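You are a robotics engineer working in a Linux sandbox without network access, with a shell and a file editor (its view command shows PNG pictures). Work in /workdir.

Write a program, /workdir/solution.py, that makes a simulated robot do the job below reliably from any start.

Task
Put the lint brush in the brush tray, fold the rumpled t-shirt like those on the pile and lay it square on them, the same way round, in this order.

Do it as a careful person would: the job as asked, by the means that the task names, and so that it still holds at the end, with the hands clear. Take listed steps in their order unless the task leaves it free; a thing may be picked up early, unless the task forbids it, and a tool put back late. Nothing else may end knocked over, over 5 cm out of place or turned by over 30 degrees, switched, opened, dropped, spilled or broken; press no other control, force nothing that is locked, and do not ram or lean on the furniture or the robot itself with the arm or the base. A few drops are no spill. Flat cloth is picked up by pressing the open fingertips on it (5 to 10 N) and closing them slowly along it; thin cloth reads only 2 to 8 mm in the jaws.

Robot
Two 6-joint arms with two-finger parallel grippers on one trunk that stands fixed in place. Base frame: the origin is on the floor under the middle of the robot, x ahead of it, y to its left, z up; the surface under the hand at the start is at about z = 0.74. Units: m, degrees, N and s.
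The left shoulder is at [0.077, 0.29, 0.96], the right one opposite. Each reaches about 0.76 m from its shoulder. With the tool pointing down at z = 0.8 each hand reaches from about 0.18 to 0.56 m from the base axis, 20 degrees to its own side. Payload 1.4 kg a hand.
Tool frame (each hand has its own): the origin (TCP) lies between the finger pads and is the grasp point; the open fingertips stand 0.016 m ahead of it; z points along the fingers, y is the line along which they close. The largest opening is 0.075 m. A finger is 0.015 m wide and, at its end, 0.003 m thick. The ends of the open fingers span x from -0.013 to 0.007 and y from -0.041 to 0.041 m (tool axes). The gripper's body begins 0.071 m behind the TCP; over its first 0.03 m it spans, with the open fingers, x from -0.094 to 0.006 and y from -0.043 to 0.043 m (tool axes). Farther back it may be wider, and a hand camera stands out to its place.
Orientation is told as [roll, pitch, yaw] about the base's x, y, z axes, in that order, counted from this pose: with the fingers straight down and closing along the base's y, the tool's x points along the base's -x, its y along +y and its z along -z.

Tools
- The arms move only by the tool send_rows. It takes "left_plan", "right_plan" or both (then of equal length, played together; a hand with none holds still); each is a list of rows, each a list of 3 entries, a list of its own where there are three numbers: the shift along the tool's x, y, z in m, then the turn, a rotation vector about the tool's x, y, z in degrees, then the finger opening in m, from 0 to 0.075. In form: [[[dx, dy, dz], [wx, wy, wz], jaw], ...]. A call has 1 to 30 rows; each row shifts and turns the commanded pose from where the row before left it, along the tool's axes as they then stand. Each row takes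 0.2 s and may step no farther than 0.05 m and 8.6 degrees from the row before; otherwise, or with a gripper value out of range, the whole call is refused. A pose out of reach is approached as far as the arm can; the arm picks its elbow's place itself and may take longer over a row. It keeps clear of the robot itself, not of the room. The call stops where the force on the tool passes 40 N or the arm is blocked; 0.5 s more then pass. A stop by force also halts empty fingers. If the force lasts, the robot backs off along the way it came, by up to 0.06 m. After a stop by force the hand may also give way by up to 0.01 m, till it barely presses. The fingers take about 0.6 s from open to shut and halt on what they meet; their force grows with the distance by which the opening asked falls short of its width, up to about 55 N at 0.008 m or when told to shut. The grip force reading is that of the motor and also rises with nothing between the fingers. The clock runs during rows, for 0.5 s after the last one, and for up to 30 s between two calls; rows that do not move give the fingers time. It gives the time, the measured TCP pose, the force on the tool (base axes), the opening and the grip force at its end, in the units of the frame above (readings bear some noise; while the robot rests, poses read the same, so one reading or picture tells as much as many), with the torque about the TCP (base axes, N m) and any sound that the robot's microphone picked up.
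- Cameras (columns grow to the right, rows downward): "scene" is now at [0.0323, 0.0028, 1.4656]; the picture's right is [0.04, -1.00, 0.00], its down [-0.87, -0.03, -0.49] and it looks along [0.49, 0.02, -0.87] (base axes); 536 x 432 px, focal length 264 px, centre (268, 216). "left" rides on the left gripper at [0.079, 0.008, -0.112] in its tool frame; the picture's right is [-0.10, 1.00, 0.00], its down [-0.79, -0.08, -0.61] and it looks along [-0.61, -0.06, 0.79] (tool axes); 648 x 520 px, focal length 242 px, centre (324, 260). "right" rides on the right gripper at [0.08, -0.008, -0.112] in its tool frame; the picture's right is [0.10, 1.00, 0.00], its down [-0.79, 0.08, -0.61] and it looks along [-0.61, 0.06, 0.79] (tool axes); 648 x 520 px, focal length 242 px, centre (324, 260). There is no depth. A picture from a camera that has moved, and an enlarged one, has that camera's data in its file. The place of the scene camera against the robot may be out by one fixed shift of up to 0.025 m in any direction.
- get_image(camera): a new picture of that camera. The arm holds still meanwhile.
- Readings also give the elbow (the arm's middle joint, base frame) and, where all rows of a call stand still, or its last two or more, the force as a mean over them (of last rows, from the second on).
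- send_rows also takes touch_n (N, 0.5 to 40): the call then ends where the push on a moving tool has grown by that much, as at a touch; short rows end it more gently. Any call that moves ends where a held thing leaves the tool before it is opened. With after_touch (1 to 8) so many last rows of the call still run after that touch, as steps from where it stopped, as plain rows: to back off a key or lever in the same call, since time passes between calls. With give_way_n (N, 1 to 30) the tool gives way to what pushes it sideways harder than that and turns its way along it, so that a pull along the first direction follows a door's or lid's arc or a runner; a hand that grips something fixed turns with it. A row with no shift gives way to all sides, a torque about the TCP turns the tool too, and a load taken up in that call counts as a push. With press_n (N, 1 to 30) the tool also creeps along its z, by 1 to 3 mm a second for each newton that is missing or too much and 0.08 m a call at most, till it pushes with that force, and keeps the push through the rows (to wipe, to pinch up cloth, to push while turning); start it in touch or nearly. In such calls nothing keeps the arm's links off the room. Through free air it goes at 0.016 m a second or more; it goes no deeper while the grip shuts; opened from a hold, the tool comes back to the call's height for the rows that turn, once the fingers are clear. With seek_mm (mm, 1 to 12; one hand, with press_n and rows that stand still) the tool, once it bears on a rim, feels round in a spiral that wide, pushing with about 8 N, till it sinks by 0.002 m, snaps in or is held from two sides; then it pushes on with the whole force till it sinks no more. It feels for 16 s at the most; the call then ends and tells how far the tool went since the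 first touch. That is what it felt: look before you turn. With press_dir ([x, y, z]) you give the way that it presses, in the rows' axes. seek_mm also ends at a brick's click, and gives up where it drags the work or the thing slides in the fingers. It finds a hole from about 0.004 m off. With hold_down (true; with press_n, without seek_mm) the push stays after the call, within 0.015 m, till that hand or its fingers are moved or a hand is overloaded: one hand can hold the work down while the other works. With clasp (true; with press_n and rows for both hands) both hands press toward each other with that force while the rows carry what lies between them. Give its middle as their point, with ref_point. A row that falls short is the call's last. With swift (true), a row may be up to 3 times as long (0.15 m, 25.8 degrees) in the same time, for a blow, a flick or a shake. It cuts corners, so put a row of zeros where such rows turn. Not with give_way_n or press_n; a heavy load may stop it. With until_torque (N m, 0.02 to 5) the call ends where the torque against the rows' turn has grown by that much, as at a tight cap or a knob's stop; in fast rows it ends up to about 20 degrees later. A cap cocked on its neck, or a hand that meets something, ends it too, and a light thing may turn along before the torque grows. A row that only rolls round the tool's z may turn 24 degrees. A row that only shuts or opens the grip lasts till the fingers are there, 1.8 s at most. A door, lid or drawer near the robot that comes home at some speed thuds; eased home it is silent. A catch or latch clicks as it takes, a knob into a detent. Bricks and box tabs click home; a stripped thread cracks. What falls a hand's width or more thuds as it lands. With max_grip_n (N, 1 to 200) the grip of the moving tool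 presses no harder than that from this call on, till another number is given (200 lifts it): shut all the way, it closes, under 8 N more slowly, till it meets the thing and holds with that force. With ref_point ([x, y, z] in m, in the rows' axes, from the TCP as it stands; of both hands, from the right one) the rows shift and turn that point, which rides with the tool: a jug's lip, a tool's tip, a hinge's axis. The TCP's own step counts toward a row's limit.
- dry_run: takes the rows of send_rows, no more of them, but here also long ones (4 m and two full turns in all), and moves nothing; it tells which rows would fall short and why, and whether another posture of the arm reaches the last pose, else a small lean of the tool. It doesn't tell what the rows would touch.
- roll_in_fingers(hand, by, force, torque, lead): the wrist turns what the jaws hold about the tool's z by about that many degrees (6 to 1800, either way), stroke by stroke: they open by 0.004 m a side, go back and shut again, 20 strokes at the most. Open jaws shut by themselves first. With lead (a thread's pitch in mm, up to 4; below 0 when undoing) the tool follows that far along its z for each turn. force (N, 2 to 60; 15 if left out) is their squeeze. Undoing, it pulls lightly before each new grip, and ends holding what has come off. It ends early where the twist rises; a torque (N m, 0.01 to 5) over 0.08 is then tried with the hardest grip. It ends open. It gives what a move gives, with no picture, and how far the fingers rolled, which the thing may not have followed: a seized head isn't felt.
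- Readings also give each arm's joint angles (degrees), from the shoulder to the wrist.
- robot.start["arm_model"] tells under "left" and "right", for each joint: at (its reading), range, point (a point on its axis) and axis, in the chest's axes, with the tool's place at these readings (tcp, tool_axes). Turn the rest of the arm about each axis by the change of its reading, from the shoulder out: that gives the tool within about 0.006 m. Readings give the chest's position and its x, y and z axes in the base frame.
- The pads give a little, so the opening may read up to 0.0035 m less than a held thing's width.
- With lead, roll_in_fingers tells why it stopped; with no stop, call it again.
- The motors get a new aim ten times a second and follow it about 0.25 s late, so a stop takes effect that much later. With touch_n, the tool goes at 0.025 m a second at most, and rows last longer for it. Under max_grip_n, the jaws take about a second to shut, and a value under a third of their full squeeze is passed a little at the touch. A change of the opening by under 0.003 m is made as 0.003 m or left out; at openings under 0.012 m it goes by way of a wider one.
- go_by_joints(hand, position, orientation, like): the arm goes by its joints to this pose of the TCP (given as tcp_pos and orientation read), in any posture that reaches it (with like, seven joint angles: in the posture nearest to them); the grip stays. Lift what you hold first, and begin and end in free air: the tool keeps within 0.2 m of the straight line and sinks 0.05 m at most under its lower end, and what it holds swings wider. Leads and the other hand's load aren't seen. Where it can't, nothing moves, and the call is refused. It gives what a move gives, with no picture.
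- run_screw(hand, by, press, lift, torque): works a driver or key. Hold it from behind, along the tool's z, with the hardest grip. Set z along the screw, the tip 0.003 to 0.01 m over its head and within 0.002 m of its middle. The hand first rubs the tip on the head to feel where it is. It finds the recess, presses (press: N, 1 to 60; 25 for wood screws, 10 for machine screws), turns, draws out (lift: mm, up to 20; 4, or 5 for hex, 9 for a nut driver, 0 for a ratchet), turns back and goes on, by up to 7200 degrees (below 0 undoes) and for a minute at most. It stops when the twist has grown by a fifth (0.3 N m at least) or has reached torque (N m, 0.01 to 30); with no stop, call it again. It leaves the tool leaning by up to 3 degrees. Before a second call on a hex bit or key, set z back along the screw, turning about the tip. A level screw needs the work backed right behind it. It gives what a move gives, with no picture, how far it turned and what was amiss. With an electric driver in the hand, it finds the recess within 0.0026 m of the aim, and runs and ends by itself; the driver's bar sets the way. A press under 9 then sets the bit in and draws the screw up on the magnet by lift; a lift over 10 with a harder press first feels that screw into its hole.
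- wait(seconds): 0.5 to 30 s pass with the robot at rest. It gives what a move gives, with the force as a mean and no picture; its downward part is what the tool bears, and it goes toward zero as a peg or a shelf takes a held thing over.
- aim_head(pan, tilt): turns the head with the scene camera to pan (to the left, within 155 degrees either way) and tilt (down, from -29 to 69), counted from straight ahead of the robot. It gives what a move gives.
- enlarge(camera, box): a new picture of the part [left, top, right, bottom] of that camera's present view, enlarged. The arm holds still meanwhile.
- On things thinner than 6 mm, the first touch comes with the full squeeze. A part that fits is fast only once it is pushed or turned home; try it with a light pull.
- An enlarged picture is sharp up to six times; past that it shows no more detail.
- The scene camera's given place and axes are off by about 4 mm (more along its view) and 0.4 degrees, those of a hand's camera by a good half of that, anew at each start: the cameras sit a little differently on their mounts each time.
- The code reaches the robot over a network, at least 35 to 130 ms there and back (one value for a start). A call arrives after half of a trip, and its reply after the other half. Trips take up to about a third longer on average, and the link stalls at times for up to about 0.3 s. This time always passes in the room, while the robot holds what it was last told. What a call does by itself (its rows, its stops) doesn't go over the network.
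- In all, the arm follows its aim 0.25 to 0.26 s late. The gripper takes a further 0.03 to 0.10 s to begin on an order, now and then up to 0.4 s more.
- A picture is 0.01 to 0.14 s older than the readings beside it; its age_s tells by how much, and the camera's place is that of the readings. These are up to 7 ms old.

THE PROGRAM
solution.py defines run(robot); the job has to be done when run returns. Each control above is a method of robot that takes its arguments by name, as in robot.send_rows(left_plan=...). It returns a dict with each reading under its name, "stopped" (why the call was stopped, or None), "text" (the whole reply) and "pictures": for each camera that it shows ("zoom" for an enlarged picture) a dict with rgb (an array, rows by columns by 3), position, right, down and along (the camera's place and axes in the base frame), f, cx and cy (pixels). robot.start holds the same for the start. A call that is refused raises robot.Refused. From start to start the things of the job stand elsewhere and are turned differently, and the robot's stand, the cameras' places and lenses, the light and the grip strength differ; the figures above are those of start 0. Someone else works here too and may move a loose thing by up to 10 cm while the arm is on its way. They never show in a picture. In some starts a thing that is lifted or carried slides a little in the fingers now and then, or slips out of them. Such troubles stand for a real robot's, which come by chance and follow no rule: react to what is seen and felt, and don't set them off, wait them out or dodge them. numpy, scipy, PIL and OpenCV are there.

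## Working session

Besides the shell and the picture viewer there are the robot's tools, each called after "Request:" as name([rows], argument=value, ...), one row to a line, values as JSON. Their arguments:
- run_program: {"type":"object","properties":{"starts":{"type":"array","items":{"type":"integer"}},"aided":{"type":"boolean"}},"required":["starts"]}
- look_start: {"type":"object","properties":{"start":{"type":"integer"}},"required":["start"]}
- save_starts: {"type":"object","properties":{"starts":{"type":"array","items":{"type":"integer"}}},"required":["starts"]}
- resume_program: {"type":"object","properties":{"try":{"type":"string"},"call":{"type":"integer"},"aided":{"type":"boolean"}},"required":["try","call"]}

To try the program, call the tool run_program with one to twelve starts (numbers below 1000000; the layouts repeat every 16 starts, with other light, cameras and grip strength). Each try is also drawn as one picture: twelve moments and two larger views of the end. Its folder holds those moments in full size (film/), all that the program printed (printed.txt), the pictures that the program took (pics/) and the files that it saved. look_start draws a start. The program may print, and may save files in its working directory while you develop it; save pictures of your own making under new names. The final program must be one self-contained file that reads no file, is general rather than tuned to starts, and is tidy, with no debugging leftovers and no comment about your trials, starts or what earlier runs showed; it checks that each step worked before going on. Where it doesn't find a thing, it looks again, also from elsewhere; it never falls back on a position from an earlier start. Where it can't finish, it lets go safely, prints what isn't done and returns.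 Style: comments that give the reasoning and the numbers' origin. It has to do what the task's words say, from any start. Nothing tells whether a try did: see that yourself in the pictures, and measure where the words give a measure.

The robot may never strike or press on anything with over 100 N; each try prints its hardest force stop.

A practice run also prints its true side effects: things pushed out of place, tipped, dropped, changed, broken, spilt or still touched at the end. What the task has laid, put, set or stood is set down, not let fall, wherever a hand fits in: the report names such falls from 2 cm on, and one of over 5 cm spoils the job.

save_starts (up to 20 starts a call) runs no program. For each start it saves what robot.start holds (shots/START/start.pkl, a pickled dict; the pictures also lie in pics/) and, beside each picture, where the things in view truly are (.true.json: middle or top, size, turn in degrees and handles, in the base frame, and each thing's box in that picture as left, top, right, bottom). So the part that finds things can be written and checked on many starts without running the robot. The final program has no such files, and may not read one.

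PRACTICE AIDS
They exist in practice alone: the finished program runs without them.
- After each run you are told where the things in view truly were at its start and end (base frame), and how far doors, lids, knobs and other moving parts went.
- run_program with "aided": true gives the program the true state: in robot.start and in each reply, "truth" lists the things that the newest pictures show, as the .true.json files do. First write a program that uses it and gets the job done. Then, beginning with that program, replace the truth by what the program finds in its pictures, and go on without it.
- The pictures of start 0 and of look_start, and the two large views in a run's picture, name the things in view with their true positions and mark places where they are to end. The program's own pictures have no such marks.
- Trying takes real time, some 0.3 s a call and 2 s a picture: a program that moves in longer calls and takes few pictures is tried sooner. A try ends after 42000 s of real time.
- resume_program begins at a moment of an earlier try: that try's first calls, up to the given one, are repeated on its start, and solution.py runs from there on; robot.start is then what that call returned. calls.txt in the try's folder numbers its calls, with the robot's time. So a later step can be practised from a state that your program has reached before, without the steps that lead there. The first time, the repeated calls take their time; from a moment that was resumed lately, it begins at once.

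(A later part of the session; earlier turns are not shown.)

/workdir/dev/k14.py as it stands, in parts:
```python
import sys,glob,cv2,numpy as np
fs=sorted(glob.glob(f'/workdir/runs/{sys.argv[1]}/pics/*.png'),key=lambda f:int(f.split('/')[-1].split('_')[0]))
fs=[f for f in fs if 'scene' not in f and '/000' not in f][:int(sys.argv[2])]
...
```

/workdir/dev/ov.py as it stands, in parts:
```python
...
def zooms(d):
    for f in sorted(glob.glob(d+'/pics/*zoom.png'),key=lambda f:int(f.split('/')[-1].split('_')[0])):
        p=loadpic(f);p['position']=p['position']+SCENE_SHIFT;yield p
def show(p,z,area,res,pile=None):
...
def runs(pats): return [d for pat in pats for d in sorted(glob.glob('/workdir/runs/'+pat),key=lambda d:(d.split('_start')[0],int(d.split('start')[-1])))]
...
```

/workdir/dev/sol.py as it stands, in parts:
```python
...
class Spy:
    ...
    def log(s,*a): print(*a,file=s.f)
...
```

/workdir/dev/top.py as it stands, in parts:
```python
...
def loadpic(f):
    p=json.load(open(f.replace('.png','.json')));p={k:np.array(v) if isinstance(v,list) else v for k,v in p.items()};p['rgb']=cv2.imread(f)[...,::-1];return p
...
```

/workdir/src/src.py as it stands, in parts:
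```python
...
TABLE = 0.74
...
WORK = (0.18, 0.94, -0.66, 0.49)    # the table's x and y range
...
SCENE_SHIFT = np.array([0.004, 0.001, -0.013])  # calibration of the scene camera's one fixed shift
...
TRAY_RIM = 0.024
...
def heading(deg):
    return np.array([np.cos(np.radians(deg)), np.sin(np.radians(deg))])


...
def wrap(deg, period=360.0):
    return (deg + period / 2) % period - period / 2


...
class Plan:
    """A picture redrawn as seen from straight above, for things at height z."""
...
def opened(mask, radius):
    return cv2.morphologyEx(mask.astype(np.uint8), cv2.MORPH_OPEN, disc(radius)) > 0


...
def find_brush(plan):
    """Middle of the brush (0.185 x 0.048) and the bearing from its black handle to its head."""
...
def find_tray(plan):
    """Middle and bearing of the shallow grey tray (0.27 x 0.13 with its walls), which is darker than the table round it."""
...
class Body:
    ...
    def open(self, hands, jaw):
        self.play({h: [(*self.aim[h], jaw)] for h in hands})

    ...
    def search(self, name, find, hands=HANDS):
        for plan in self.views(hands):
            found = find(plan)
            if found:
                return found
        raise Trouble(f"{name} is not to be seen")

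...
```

View /workdir/view/a.png

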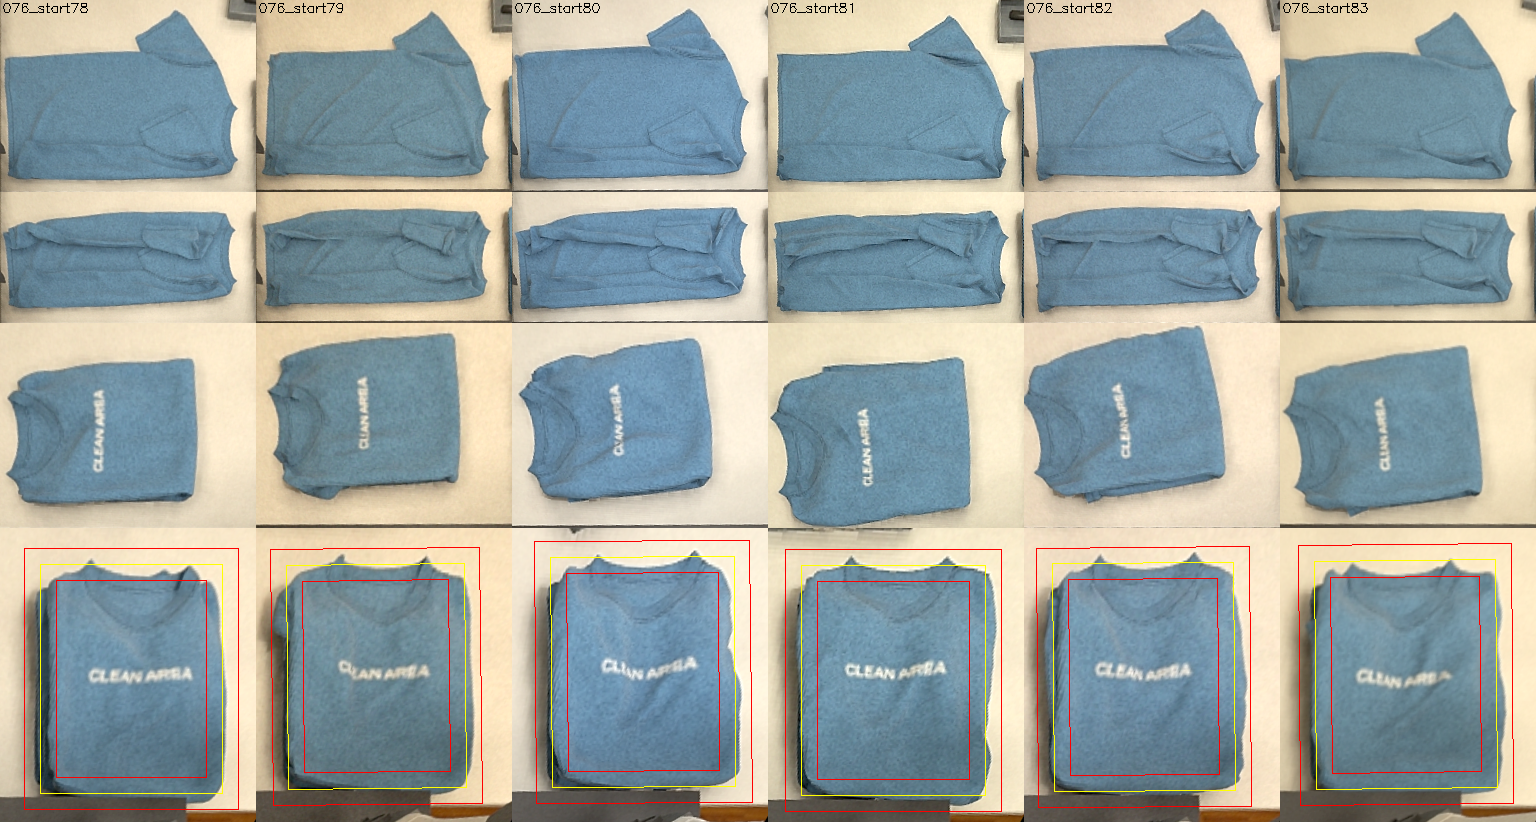

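View /workdir/view/b.png

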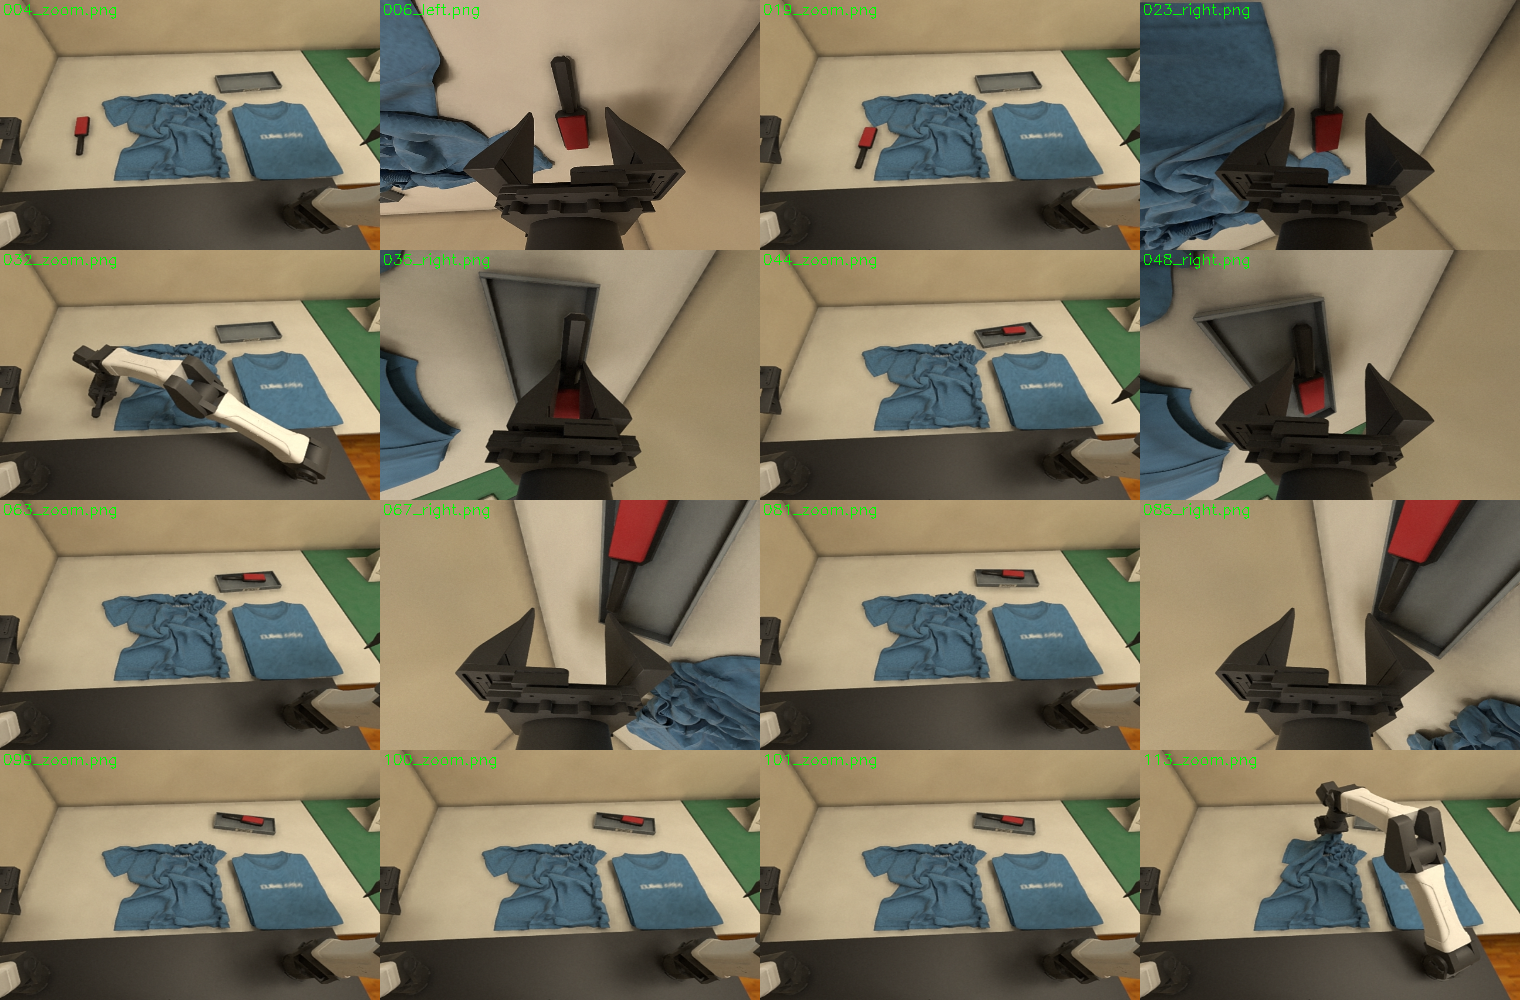

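```bash
cd /workdir/dev; cat > k15.py <<'E'
import sys,re
from ov import *
def pics(d): return sorted(glob.glob(d+'/pics/*.png'),key=lambda f:int(f.split('/')[-1].split('_')[0]))
d='/workdir/runs/076_start83'
for z in list(zooms(d))[3:8]:
    pl=Plan(z,.745,WORK);b,t=find_brush(pl),find_tray(pl)
    ends=b[0]+np.outer([-0.093,0.093],heading(b[1]))-t[0]
    print(b[0].round(3),round(b[1]),t[0].round(3),round(t[1]),'along',(ends@heading(t[1])).round(3),'side',(ends@heading(wrap(t[1]+90,180))).round(3))
ims=[]
for d in runs(['067*','072*','073*','075*','076*']):
    P=pics(d)
    for i,f in enumerate(P):
        if 'right' in f and 'zoom' in P[i-1] and loadpic(f)['position'][0]>.5: break
    z=loadpic(P[i-1]);z['position']=z['position']+SCENE_SHIFT;p=loadpic(f)
    centre,yaw=find_tray(Plan(z,.745,WORK))
    near=Plan(p,TABLE+TRAY_RIM*.7,(centre[0]-.2,centre[0]+.2,centre[1]-.2,centre[1]+.2))
    side = heading(wrap(yaw + 90, 180))
    free = near.seen & (near.uv[..., 1] < 225)
    along, across = (near.xy - centre) @ heading(yaw), (near.xy - centre) @ side
    out=[]
    for w in (.095,.125):
        band = free & (np.abs(along) < 0.1) & (np.abs(across) < w) & ~near.blue
        dull = opened(band & (near.light < 0.7 * np.percentile(near.light[band], 90)), 0.004)
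        out+=[(np.percentile(across[dull], [1,99]) + [0.056,-.056]).round(3),dull.sum()]
    z=loadpic(P[i+1]);z['position']=z['position']+SCENE_SHIFT;pl=Plan(z,.745,WORK);b,t=find_brush(pl),find_tray(pl)
    ends=b[0]+np.outer([-0.093,0.093],heading(b[1]))-t[0]
    print(d[-7:],*out,'result',(ends@heading(wrap(t[1]+90,180))).round(3),'along',(ends@heading(t[1])).mean().round(3),'tray moved',(t[0]-centre).round(3),round(wrap(t[1]-yaw,180)))
    im=near.rgb[...,::-1].copy();im[dull]=im[dull]//2+np.array([0,90,0],np.uint8);im[np.abs(np.abs(across)-.056)<.001]=(0,0,255);cv2.putText(im,d[-2:],(2,12),0,.45,(255,255,255));ims.append(im[15:-15,:150])
cv2.imwrite('/workdir/view/b.png',np.vstack([np.hstack(ims[i:i+10]) for i in range(0,30,10)]))
E
python3 k15.py
```

```text
[ 0.698 -0.344] -90 [ 0.677 -0.359] -79 along [-0.102  0.081] side [0.041 0.006]
[ 0.727 -0.35 ] -98 [ 0.701 -0.362] -86 along [-0.102  0.08 ] side [0.046 0.009]
[ 0.757 -0.354] -101 [ 0.725 -0.362] 86 along [ 0.102 -0.082] side [0.043 0.018]
[ 0.791 -0.36 ] -110 [ 0.763 -0.362] 76 along [ 0.101 -0.084] side [0.036 0.018]
[ 0.791 -0.361] -110 [ 0.762 -0.362] 76 along [ 0.101 -0.084] side [0.038 0.018]
start54 [-0.008  0.004] 2448 [-0.01   0.004] 2477 result [-0.003  0.003] along -0.007 tray moved [-0.     0.001] 0
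start55 [-0.001  0.001] 2178 [-0.004  0.002] 2228 result [ 0.013 -0.019] along -0.01 tray moved [-0.  0.] 0
start56 [-0.007  0.037] 2642 [-0.016  0.049] 2954 result [ 0.007 -0.016] along 0.002 tray moved [-0.002 -0.   ] 1
start57 [-0.015 -0.001] 2329 [-0.015 -0.001] 2339 result [0.024 0.007] along 0.007 tray moved [ 0. -0.] 0
start58 [-0.008  0.016] 2520 [-0.016  0.016] 2627 result [ 0.007 -0.002] along -0.0 tray moved [-0.002 -0.   ] 0
start59 [-0.017  0.008] 2429 [-0.018  0.008] 2445 result [-0.012 -0.017] along 0.011 tray moved [-0. -0.] 0
start60 [-0.004  0.015] 2711 [-0.005  0.015] 2739 result [-0.002  0.   ] along 0.007 tray moved [-0.    -0.001] 0
start61 [-0.007  0.007] 2543 [-0.009  0.008] 2587 result [ 0.012 -0.003] along -0.005 tray moved [-0.002  0.001] 1
start62 [-0.017  0.021] 2648 [-0.021  0.021] 2693 result [0.021 0.006] along 0.017 tray moved [-0.002  0.   ] 0
start63 [0.008 0.013] 2340 [0.006 0.014] 2388 result [ 0.004 -0.016] along 0.001 tray moved [-0.001  0.   ] 0
start64 [-0.027  0.037] 3384 [-0.028  0.057] 3754 result [ 0.018 -0.015] along 0.016 tray moved [-0.001 -0.   ] 0
start65 [-0.008 -0.004] 2106 [-0.008 -0.002] 2152 result [ 0.017 -0.   ] along -0.011 tray moved [-0. -0.] 0
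start66 [-0.004  0.027] 2861 [-0.009  0.027] 2941 result [ 0.015 -0.006] along -0.001 tray moved [-0. -0.] 1
start67 [-0.011 -0.001] 2369 [-0.013 -0.   ] 2411 result [ 0.015 -0.   ] along -0.016 tray moved [ 0.001 -0.   ] 0
start68 [0.003 0.036] 2942 [-0.014  0.038] 3238 result [0.03  0.023] along 0.018 tray moved [-0.027 -0.002] 8
start69 [-0.008  0.029] 2651 [-0.015  0.03 ] 2749 result [ 0.01  -0.003] along 0.001 tray moved [-0.009  0.002] 4
start70 [-0.008  0.02 ] 2819 [-0.009  0.02 ] 2847 result [-0.002  0.022] along 0.003 tray moved [ 0. -0.] 0
start71 [-0.008 -0.009] 2100 [-0.009 -0.009] 2127 result [ 0.02  -0.009] along -0.018 tray moved [0. 0.] 0
start72 [-0.028  0.037] 2659 [-0.028  0.045] 2784 result [-0.001 -0.008] along 0.001 tray moved [-0. -0.] 0
start73 [-0.014  0.003] 2468 [-0.016  0.003] 2504 result [0.016 0.004] along 0.006 tray moved [ 0. -0.] 0
start74 [-0.019  0.011] 2507 [-0.025  0.011] 2584 result [ 0.002 -0.02 ] along 0.005 tray moved [-0.003  0.001] 1
start75 [-0.022  0.008] 2391 [-0.023  0.008] 2407 result [-0.009 -0.019] along 0.015 tray moved [-0.003  0.   ] 0
start76 [-0.011  0.008] 2571 [-0.012  0.008] 2595 result [-0.004 -0.011] along -0.003 tray moved [-0.001  0.   ] 0
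start77 [0.005 0.023] 2767 [0.003 0.024] 2831 result [ 0.015 -0.004] along -0.007 tray moved [-0.001 -0.   ] 0
start78 [-0.014  0.024] 2685 [-0.022  0.025] 2793 result [ 0.004 -0.003] along -0.004 tray moved [-0.  0.] 0
start79 [-0.008  0.009] 2383 [-0.009  0.009] 2406 result [ 0.012 -0.006] along -0.013 tray moved [-0.001 -0.   ] 0
start80 [-0.034  0.037] 3229 [-0.034  0.067] 3847 result [0.016 0.012] along 0.025 tray moved [0.001 0.   ] 0
start81 [-0.004 -0.002] 2091 [-0.006 -0.   ] 2131 result [0.021 0.   ] along -0.006 tray moved [ 0. -0.] 0
start82 [-0.01   0.037] 2973 [-0.02   0.044] 3281 result [0.017 0.005] along -0.014 tray moved [-0.002  0.001] 0
start83 [-0.002  0.009] 2532 [-0.004  0.009] 2584 result [0.041 0.006] along -0.01 tray moved [-0.019  0.005] 7
```

View /workdir/view/b.png

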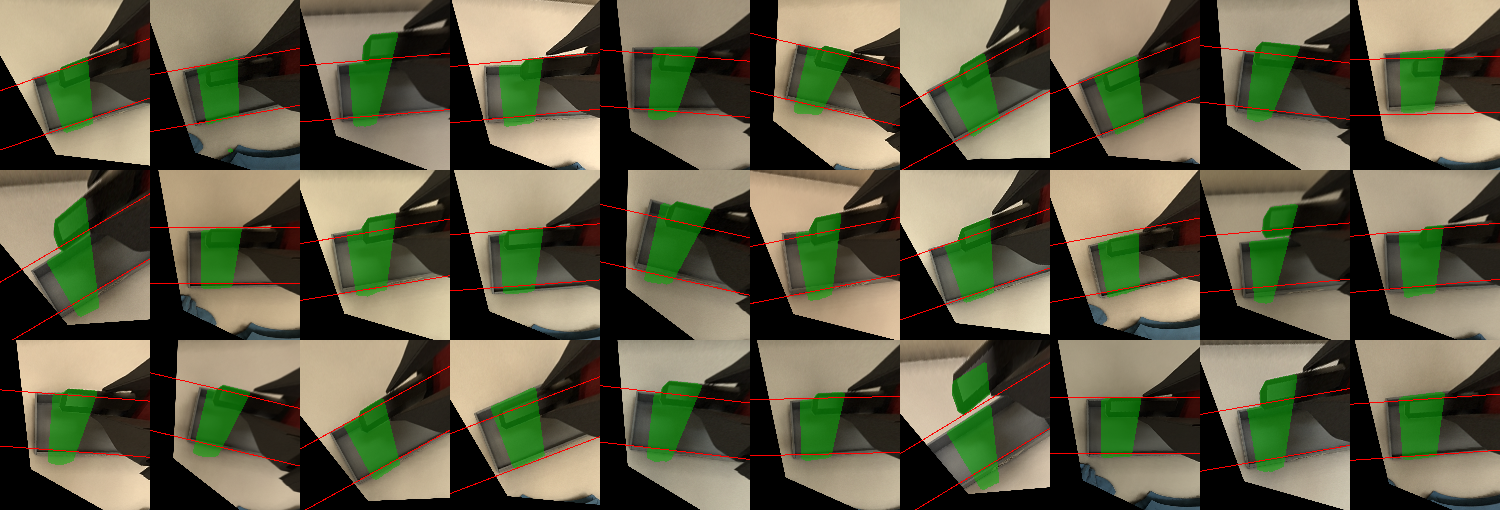

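```bash
cd /workdir/dev; cat > k16.py <<'E'
import glob,re,numpy as np
for f in sorted(glob.glob('/workdir/runs/06[7]*/log.txt')+glob.glob('/workdir/runs/07*/log.txt')):
    L=open(f).read().split('\n')
    i=[k for k,l in enumerate(L) if l.startswith('tray ')]
    if not i: continue
    i=i[0];rows=[l for l in L[i-3:i+16] if l.startswith('      r')]
    out=[]
    for l in rows:
        p=eval(re.findall(r'\[.*?\]',l)[0]);o=eval(re.findall(r'\[.*?\]',l)[1]);F=eval(re.findall(r'\[.*?\]',l)[2]);w=float(re.search(r'w (\S+)',l)[1])
        out.append('%3.0f,%3.0f(%+.0f)%s'%(p[0]*1000,p[2]*1000,F[0],'o' if w>.03 else ''))
        if w>.03 and p[2]>.85: break
    print(f[-10:-8],'lean %.0f'%eval(re.findall(r'\[.*?\]',rows[0])[1])[0],L[i][:11],' '.join(out))
E
python3 k16.py; for s in 68 69; do sed -n 17,62p ../runs/073_start$s/calls.txt | awk '{printf "%s:%s:%s ", $1,$2,substr($4,1,4)}'; echo; done
```

```text
54 lean 36 tray -0.009 692,823(-14) 689,801(-7) 690,776(+1) 691,776(+3)o 638,904(+11)o
55 lean 24 tray -0.001 662,820(-17) 662,797(-9) 663,773(+2) 664,770(-1)o 622,910(+12)o
56 lean 46 tray -0.007 744,828(-18) 742,807(+2) 741,801(+1) 741,773(-5) 741,773(+0)o 674,896(+9)o
57 lean 34 tray -0.015 690,821(-16) 680,788(+14) 677,786(-4) 686,789(-2) 686,786(-5)o 634,916(+4)o
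58 lean 37 tray -0.008 724,818(-18) 724,806(+4) 719,791(+4) 727,784(-1) 726,783(-4)o 665,907(+8)o
59 lean 35 tray -0.017 722,823(-16) 705,780(+9) 708,789(-10) 717,795(-2) 719,796(+0)o 662,920(+1)o
60 lean 36 tray -0.004 673,827(-13) 673,803(+3) 670,794(-9) 672,774(+1) 672,774(+2)o 620,899(+13)o
61 lean 36 tray -0.007 682,822(-15) 680,803(-2) 680,800(+8) 682,782(-9) 683,779(-9)o 628,904(+11)o
62 lean 41 tray -0.017 744,826(-19) 724,782(+15) 724,790(+8) 732,793(-4) 734,782(+3) 735,782(-3)o 670,902(+9)o
63 lean 32 tray 0.008  698,825(-17) 708,797(-20) 710,779(+5) 711,778(-5)o 660,906(+10)o
64 lean 49 tray -0.027 705,826(-16) 682,780(+13) 684,790(-1) 690,791(-10) 689,776(-5) 689,776(-7)o 626,899(+10)o
65 lean 28 tray -0.008 689,825(-16) 680,788(+15) 680,790(-10) 684,781(+0) 684,777(-9)o 636,908(-3)o
72 lean 49 tray -0.028 756,823(-17) 730,782(+13) 731,795(+7) 734,791(-9) 731,775(-2) 733,776(-7)o 665,903(+7)o
73 lean 32 tray -0.014 691,822(-16) 674,776(+16) 681,797(-5) 688,795(+1) 687,772(-11) 687,773(-3)o 636,902(+10)o
74 lean 40 tray -0.019 731,822(-15) 710,785(+0) 710,789(-2) 717,788(-12) 718,782(-6) 718,782(-6)o 658,911(+10)o
75 lean 38 tray -0.022 729,822(-16) 707,783(+15) 704,787(-2) 712,789(-7) 711,775(-6) 711,776(+0)o 658,911(+4)o
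76 lean 35 tray -0.011 674,823(-1) 668,796(-0) 670,775(-3) 670,772(+2)o 619,901(+7)o
77 lean 34 tray 0.005  676,827(-15) 679,798(-14) 684,798(-10) 689,784(-11) 692,784(-8) 693,786(+3)o 637,897(+8)o
17:25.7:send 18:25.8:enla 19:27.7:send 20:27.8:get_ 21:28.6:send 22:29.4:send 23:30.6:send 24:34.6:send 25:35.7:send 26:37.1:send 27:38.2:send 28:40.2:send 29:42.2:send 30:42.3:enla 31:45.0:send 32:47.8:send 33:47.9:get_ 34:48.9:send 35:50.2:send 36:51.4:send 37:54.4:send 38:56.0:send 39:56.8:send 40:56.9:enla 41:62.3:send 42:62.4:get_ 43:63.6:send 44:65.0:send 45:66.0:send 46:67.8:send 47:69.4:send 48:72.8:send 49:72.9:enla 50:73.1:enla 51:73.2:enla 52:79.9:send 53:82.3:send 54:83.1:send 55:84.1:send 56:86.7:send 57:87.7:send 58:89.7:send 59:89.8:enla 60:93.2:send 61:93.3:get_ 62:94.7:send 
17:25.4:send 18:28.0:send 19:28.1:get_ 20:29.1:send 21:29.9:send 22:31.2:send 23:35.2:send 24:36.7:send 25:37.6:send 26:37.7:enla 27:42.8:send 28:43.0:get_ 29:44.0:send 30:44.8:send 31:46.1:send 32:47.1:send 33:49.0:send 34:52.4:send 35:52.5:enla 36:52.8:enla 37:52.9:enla 38:59.7:send 39:62.1:send 40:63.2:send 41:64.0:send 42:65.1:send 43:66.1:send 44:69.2:send 45:70.3:send 46:72.3:send 47:72.5:enla 48:75.8:send 49:75.9:get_ 50:77.3:send 51:78.3:send 52:83.5:send 53:84.7:send 54:88.4:send 55:92.1:send 56:93.3:send 57:94.6:send 58:95.8:send 59:102.6:send 60:104.0:send 61:110.8:send 62:113.7:send 
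```

```bash
cd /workdir; grep -n "^def \|^class " src/src.py | head -150
```

```text
43:class Trouble(Exception):
49:def unit(v):
54:def heading(deg):
58:def bearing(v):
62:def clockwise(v):
67:def wrap(deg, period=360.0):
71:def at(xy, z):
75:def spin(rotvec):
79:def tilt(lean, toward):
85:def attitude(yaw, lean=0.0, toward=0.0):
90:class Reach:
164:def room(tip, R):
172:def project(pic, points):
179:class Plan:
218:def disc(radius):
223:def opened(mask, radius):
227:def closed(mask, radius):
231:def grown(mask, radius):
235:def blobs(mask, least):
242:def contours_of(mask):
246:def filled(mask):
250:def outline(plan, mask):
255:def box_of(points):
263:def fullness(plan, blob):
269:def walk(edge, start, end):
276:def peaks(edge, reach=12):
287:def find_pad(plan):
296:def find_brush(plan):
317:def find_tray(plan):
329:def find_print(plan, region, z):
343:class Pile:
374:class Shirt:
460:class FarSide:
487:def sight(plan, near, guess, pile=None, nearest=WORK[0]):
518:class Body:
770:def brush_attitude(body, hand, spot, yaw):
782:def grip_brush(body, hand, middle, yaw, on_cloth):
814:def carry_brush(body, hand, way, step):
820:def let_go_brush(body, hand):
827:def pass_brush_on(body, middle, yaw, on_cloth):
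836:def tray_pose(body, tray, hold, yaw, R, tip):
852:def tray_offset(body, tray):
870:def put_in_tray(body, middle, yaw, on_cloth):
892:def in_tray(brush, tray):
898:def stow_brush(body):
925:class Grip:
967:def take(body, plan, pile, grips, corners=False):
1006:def check_hold(body):
1011:class Line:
1059:class Pair:
1127:def spread(body, shirt, pile):
1152:def turn_over(body, shirt, pile):
1170:def fold_far(body, shirt, pile):
1219:def far_edge(plan, y):
1224:def hem_showing(held, strip):
1236:def fold_collar(body, shirt, pile):
1297:def fold_shirt(body):
1340:def error_at_pile(body, plan, pile):
1351:def tail_astray(body, pile, shape, due, turned=0):
1374:def middle_line(packet):
1385:def stack(body, packet, pile):
1449:def check_stack(body, packet, pile):
1469:def run(robot):
```

```bash
cd /workdir; sed -n 1,345p src/src.py
```

```text
"""Stow the lint brush, fold the t-shirt and lay it on the pile.

The arms are short, so the shirt (0.68 m long, 0.5 m wide) is worked across the table, with its hem at the left:
  1. Both hands hold it up along one of its two long folds and lay it down toward the robot. Hanging takes the
     rumples out, and the side beyond the hands lands folded in. Each such lay turns the shirt over, so it is
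     repeated till the shirt is smooth and face down.
  2. The far side is folded in, which leaves a strip as wide as the shirts on the pile.
  3. The collar end is carried over onto the hem, which leaves a packet with collar and print on top.
  4. The packet is drawn onto the pile by its fold, through a quarter turn, so that the collar points away.

Units are m, degrees and N, in the base frame. A hand's position is that of its fingertips.
"""
import cv2
import numpy as np
from scipy.spatial.transform import Rotation

HANDS = ("left", "right")
X, Y = np.array([1.0, 0.0]), np.array([0.0, 1.0])
UP = np.array([0.0, 0.0, 1.0])

# From the robot's description.
TABLE = 0.74
TIP = 0.016                         # the fingertips stand so far ahead of the TCP
OPEN = 0.075
DOWN = np.diag([-1.0, 1.0, -1.0])   # the tool's axes at zero roll, pitch and yaw

# The bench and the things on it, as measured in the scene camera's pictures.
WORK = (0.18, 0.94, -0.66, 0.49)    # the table's x and y range
LEFTMOST = 0.457                    # farthest y for a finger: the gripper's rail then just clears the wall at 0.495
NEAREST = 0.228                     # least x for upright fingers: the hand's camera then just clears the platform
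PLATFORM = np.array([0.152, 0.87])  # x and z of the upper front edge of the platform that carries the arms
SCENE_SHIFT = np.array([0.004, 0.001, -0.013])  # calibration of the scene camera's one fixed shift
BRUSH_TOP = 0.025
HANDLE = 0.011                      # radius of the brush's handle
PAD_LENGTH = 0.091                  # the red pad on the brush's head
PAD_TO_MIDDLE = 0.044
TRAY_RIM = 0.024
PILE_TOP = TABLE + 0.04             # two shirts, each 0.372 x 0.286 x 0.02
TOW = 0.33                          # from grips in a folded shirt's fold to its collar
POOR_FIT = 0.08                     # two views of an edge that differ in a larger part of their area aren't trusted


class Trouble(Exception):
    """A step did not work; the message says what was seen or felt."""


# ---------------------------------------------------------------- geometry

def unit(v):
    v = np.asarray(v, float)
    return v / np.linalg.norm(v)


def heading(deg):
    return np.array([np.cos(np.radians(deg)), np.sin(np.radians(deg))])


def bearing(v):
    return float(np.degrees(np.arctan2(v[1], v[0])))


def clockwise(v):
    """The vector turned by a quarter: from along the shirt (toward the left) to across it (away from the robot)."""
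    return np.array([v[1], -v[0]])


def wrap(deg, period=360.0):
    return (deg + period / 2) % period - period / 2


def at(xy, z):
    return np.array([xy[0], xy[1], z], float)


def spin(rotvec):
    return cv2.Rodrigues(np.asarray(rotvec, float))[0]


def tilt(lean, toward):
    """The turn that swings downward fingers by so many degrees toward a bearing."""
    dx, dy = heading(toward)
    return spin(np.radians(lean) * np.array([dy, -dx, 0.0]))


def attitude(yaw, lean=0.0, toward=0.0):
    """Fingers down, turned by yaw, then leaned so that they point toward a bearing."""
    return tilt(lean, toward) @ spin(np.radians(yaw) * UP) @ DOWN


class Reach:
    """Closed-form joint angles of one arm, with its sizes taken from the robot's arm model."""

    def __init__(self, model, chest):
        point = np.array(model["point"]) + chest
        axes = np.array(model["tool_axes"]).T
        self.base = point[0, :2]
        self.shoulder = np.array([np.linalg.norm(point[1, :2] - self.base), point[1, 2]])
        self.upper = np.linalg.norm(point[3] - point[1])
        forearm = point[4] - point[3]
        self.fore = np.linalg.norm(forearm)
        wrist = point[6] + axes[:, 2] * ((point[5] - point[6]) @ axes[:, 2])
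        self.neck = np.linalg.norm(wrist - point[4])
        self.tool = axes.T @ (np.array(model["tcp"]) + chest - wrist)
        self.limit = np.array(model["range"])[4:]
        slopes = [bearing([v[:2] @ unit(forearm[:2]), v[2]]) for v in (forearm, wrist - point[4])]
        self.bend0 = model["at"][4] - wrap(slopes[0] - slopes[1])

    def solve(self, tip, R):
        """Length that upper arm and forearm have to span, and the three wrist angles."""
        z = R[:, 2]
        wrist = tip - TIP * z - R @ self.tool
        out = at(unit(wrist[:2] - self.base), 0)
        u = unit([z @ out, z[2]])
        v = np.array([np.linalg.norm(wrist[:2] - self.base), wrist[2]]) - self.neck * u - self.shoulder
        span = np.linalg.norm(v)
        cos = (span ** 2 + self.fore ** 2 - self.upper ** 2) / (2 * span * self.fore)
        fore = bearing(v) - np.degrees(np.arccos(np.clip(cos, -1, 1)))
        bend = wrap(fore - bearing(u) + self.bend0)
        swing = 90 + np.degrees(np.arcsin(np.clip(z @ np.cross(UP, out), -1, 1)))
        swing_axis = -u[1] * out + u[0] * UP
        roll = np.degrees(np.arctan2(swing_axis @ R[:, 1], -swing_axis @ R[:, 0]))
        return span, np.array([bend, swing, roll])

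    def slack(self, tip, R):
        """Stretch left in the arm at this pose; below zero it is out of reach or within 4 degrees of a joint's end."""
        span, angles = self.solve(tip, R)
        inside = span > 0.13 and np.all(angles > self.limit[:, 0] + 4) and np.all(angles < self.limit[:, 1] - 4)
        return self.upper + self.fore - span if inside else -1.0

    def toward(self, p):
        return bearing(p[:2] - self.base)

    def unwound(self, tip, R):
        """The attitude, rolled back as far as the wrist's last joint needs it."""
        for _ in range(3):
            roll = self.solve(tip, R)[1][2]
            excess = roll - np.clip(roll, self.limit[2, 0] + 7, self.limit[2, 1] - 7)
            if not excess:
                break
            R = R @ spin(-np.radians(excess) * UP)
        return R

    def leaned(self, tip, R, lean):
        return self.unwound(tip, tilt(lean, self.toward(tip)) @ R)

    def lean(self, tip, R):
        """Least outward lean that reaches the pose with stretch to spare (more up high, where the arm sags), else the best."""
        spare = np.clip(0.012 + 0.3 * (tip[2] - 0.82), 0.012, 0.045)
        best = -1.0, 0
        for lean in range(0, 121, 3):
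            slack = self.slack(tip, self.leaned(tip, R, lean))
            if slack >= spare:
                return lean
            if slack > best[0] + 0.001:
                best = slack, lean
        return best[1]


# The hand as balls (tool x, y, z from the fingertips, radius): its camera, the gripper's body and the ends of its rail.
HAND = np.array([[0.088, 0, -0.137, 0.026], [-0.018, 0, -0.066, 0.056],
                 [-0.077, 0.03, -0.078, 0.033], [-0.077, -0.03, -0.078, 0.033]])


def room(tip, R):
    """How far the hand stays from the robot's platform."""
    gap = np.maximum((tip + HAND[:, :3] @ R.T)[:, ::2] - PLATFORM, 0)
    return np.min(np.linalg.norm(gap, axis=1) - HAND[:, 3])


# ---------------------------------------------------------------- pictures

def project(pic, points):
    d = np.asarray(points, float) - pic["position"]
    depth = np.maximum(d @ pic["along"], 1e-3)
    return np.stack([pic["cx"] + pic["f"] * (d @ pic["right"]) / depth,
                     pic["cy"] + pic["f"] * (d @ pic["down"]) / depth], -1)


class Plan:
    """A picture redrawn as seen from straight above, for things at height z."""
    CELL = 0.002

    def __init__(self, pic, z, area):
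        self.pic, self.z, self.area = pic, z, area
        x0, x1, y0, y1 = area
        self.origin = np.array([x1, y1])
        rows, cols = np.mgrid[:round((x1 - x0) / self.CELL), :round((y1 - y0) / self.CELL)]
        self.xy = self.origin - self.CELL * np.stack([rows, cols], -1)
        self.uv = uv = project(pic, np.dstack([self.xy, np.full(rows.shape, z)])).astype(np.float32) - 0.5
        h, w = pic["rgb"].shape[:2]
        self.seen = (uv[..., 0] >= 0) & (uv[..., 0] <= w - 1) & (uv[..., 1] >= 0) & (uv[..., 1] <= h - 1)
        self.rgb = cv2.remap(np.ascontiguousarray(pic["rgb"]), uv[..., 0], uv[..., 1], cv2.INTER_LINEAR)
        # Colours count against the table, the brightest large thing in view; that takes out exposure and colour cast.
        rgb = cv2.GaussianBlur(self.rgb.astype(np.float32), (0, 0), 0.8) + 4
        grey = rgb.mean(-1)
        table = np.median(rgb[self.seen & (grey >= np.percentile(grey[self.seen], 70))], axis=0)
        r, g, b = np.moveaxis(np.log(rgb / table), -1, 0)
        self.light = np.exp((r + g + b) / 3)
        self.blueness = b - r
        self.redness = r - (g + b) / 2
        # Both limits lie well below the cloth's and the pad's own values, and above the tint of shadows.
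        self.blue = self.seen & (b - r > 0.28) & (b - g > 0.03)
        self.red = self.seen & (self.redness > 0.55) & (rgb[..., 0] > 1.7 * rgb[..., 1])

    def cell(self, xy):
        return (self.origin - np.asarray(xy)[..., :2]) / self.CELL

    def drawn(self, polygon):
        corners = np.round(self.cell(polygon)[:, ::-1]).astype(np.int32)
        return cv2.fillPoly(np.zeros(self.seen.shape, np.uint8), [corners], 1) > 0

    def lift(self, xy, z):
        """Where a point drawn at xy really is if it lies at height z."""
        eye = np.asarray(self.pic["position"])
        return eye[:2] + (np.asarray(xy) - eye[:2]) * (eye[2] - z) / (eye[2] - self.z)


def disc(radius):
    n = 2 * round(radius / Plan.CELL) + 1
    return cv2.getStructuringElement(cv2.MORPH_ELLIPSE, (n, n))


def opened(mask, radius):
    return cv2.morphologyEx(mask.astype(np.uint8), cv2.MORPH_OPEN, disc(radius)) > 0


def closed(mask, radius):
    return cv2.morphologyEx(mask.astype(np.uint8), cv2.MORPH_CLOSE, disc(radius)) > 0


def grown(mask, radius):
    return cv2.dilate(mask.astype(np.uint8), disc(radius)) > 0


def blobs(mask, least):
    """The connected parts of at least that area, largest first."""
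    _, labels, stats, _ = cv2.connectedComponentsWithStats(mask.astype(np.uint8))
    order = np.argsort(-stats[1:, cv2.CC_STAT_AREA]) + 1
    return [labels == i for i in order if stats[i, cv2.CC_STAT_AREA] * Plan.CELL ** 2 >= least]


def contours_of(mask):
    return cv2.findContours(mask.astype(np.uint8), cv2.RETR_EXTERNAL, cv2.CHAIN_APPROX_NONE)[0]


def filled(mask):
    return cv2.drawContours(np.zeros(mask.shape, np.uint8), contours_of(mask), -1, 1, -1) > 0


def outline(plan, mask):
    cells = max(contours_of(mask), key=len)[:, 0]
    return plan.xy[cells[:, 1], cells[:, 0]]


def box_of(points):
    """Middle, bearing of the long side, length and width of the tightest rectangle."""
    middle, (a, b), angle = cv2.minAreaRect((points * 1000).astype(np.float32))
    if a < b:
        a, b, angle = b, a, angle + 90
    return np.array(middle) / 1000, wrap(angle, 180), a / 1000, b / 1000


def fullness(plan, blob):
    """The part of its tightest rectangle that a blob fills."""
    _, _, length, width = box_of(plan.xy[blob])
    return blob.sum() * Plan.CELL ** 2 / (length * width)


def walk(edge, start, end):
    """The outline from one of its points to another, the short way round."""
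    n = len(edge)
    step = 1 if (end - start) % n < n / 2 else -1
    return edge[(start + step * np.arange((step * (end - start)) % n + 1)) % n]


def peaks(edge, reach=12):
    """How far each point of the outline stands out from the chord between its neighbours."""
    before, after = np.roll(edge, reach, 0), np.roll(edge, -reach, 0)
    chord = after - before
    normal = np.c_[chord[:, 1], -chord[:, 0]] / np.maximum(np.linalg.norm(chord, axis=1), 1e-6)[:, None]
    normal *= np.sign(np.sum(normal * (edge - edge.mean(0))))
    return np.sum((edge - before) * normal, 1)


# ---------------------------------------------------------------- finding the things

def find_pad(plan):
    """Middle, bearing and length of the brush's red pad, as drawn in the plan."""
    for pad in blobs(opened(plan.red, 0.004), 0.0008):
        centre, yaw, length, width = box_of(plan.xy[pad])
        if 0.06 < length < 0.16 and width < 0.085:
            return centre, yaw, length
    return None


def find_brush(plan):
    """Middle of the brush (0.185 x 0.048) and the bearing from its black handle to its head."""
    dark = plan.seen & (plan.light < 0.3) & ~plan.blue & ~plan.red
    pad = find_pad(plan)
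    if pad:
        centre, yaw = plan.lift(pad[0], TABLE + BRUSH_TOP), pad[1]
        rel = plan.lift(plan.xy[dark], TABLE + BRUSH_TOP / 2) - centre
        along, beside = rel @ heading(yaw), np.abs(rel @ heading(yaw + 90))
        handle = along[(np.abs(along) > 0.06) & (np.abs(along) < 0.14) & (beside < 0.018)]
        if len(handle) > 60:
            yaw = wrap(yaw + 180) if np.median(handle) > 0 else yaw
            return centre - PAD_TO_MIDDLE * heading(yaw), yaw
    # Pad down or on its side the brush is a dark bar, wider at the head.
    for blob in blobs(opened(closed(dark | plan.red, 0.004), 0.005), 0.003):
        points = plan.lift(plan.xy[blob], TABLE + BRUSH_TOP / 2)
        middle, yaw, length, width = box_of(points)
        if 0.16 < length < 0.23 and 0.025 < width < 0.075:
            return middle, yaw if (points.mean(0) - middle) @ heading(yaw) > 0 else wrap(yaw + 180)
    return None


def find_tray(plan):
    """Middle and bearing of the shallow grey tray (0.27 x 0.13 with its walls), which is darker than the table round it."""
    around = cv2.GaussianBlur(cv2.dilate(cv2.medianBlur(plan.light, 5), np.ones((71, 71), np.uint8)), (0, 0), 10)
    dull = plan.seen & (plan.light < 0.72 * around) & ~grown(plan.blue, 0.004)
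    for blob in blobs(opened(filled(closed(dull, 0.004)), 0.012), 0.015):
        middle, yaw, length, width = box_of(plan.lift(plan.xy[blob], TABLE + TRAY_RIM / 2))
        grey = abs(np.median(plan.redness[blob])) < 0.4
        if 0.2 < length < 0.34 and 0.08 < width < 0.18 and fullness(plan, blob) > 0.78 and grey:
            return middle, yaw
    return None


def find_print(plan, region, z):
    """Middle and bearing of the white lettering on a shirt's chest, if it shows within the region."""
    inner = ~grown(~region, 0.016)
    blueness = cv2.medianBlur(np.clip(100 * plan.blueness + 100, 0, 255).astype(np.uint8), 31) / 100 - 1
    light = cv2.medianBlur(np.clip(200 * plan.light, 0, 255).astype(np.uint8), 31) / 200
    white = inner & (plan.blueness < 0.72 * blueness) & (plan.light > 1.2 * light)
    for words in blobs(grown(white, 0.014), 0.0015)[:1]:
        points = plan.lift(plan.xy[words & white], z)
        middle, _, length, _ = box_of(points)
        if length > 0.025:
            return middle, bearing(np.linalg.svd(points - points.mean(0), full_matrices=False)[2][0])
    return None


class Pile:
    """The folded shirts. Their rounded edges show as an outline 0.008 below the top."""
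    RIM = PILE_TOP - 0.008
```

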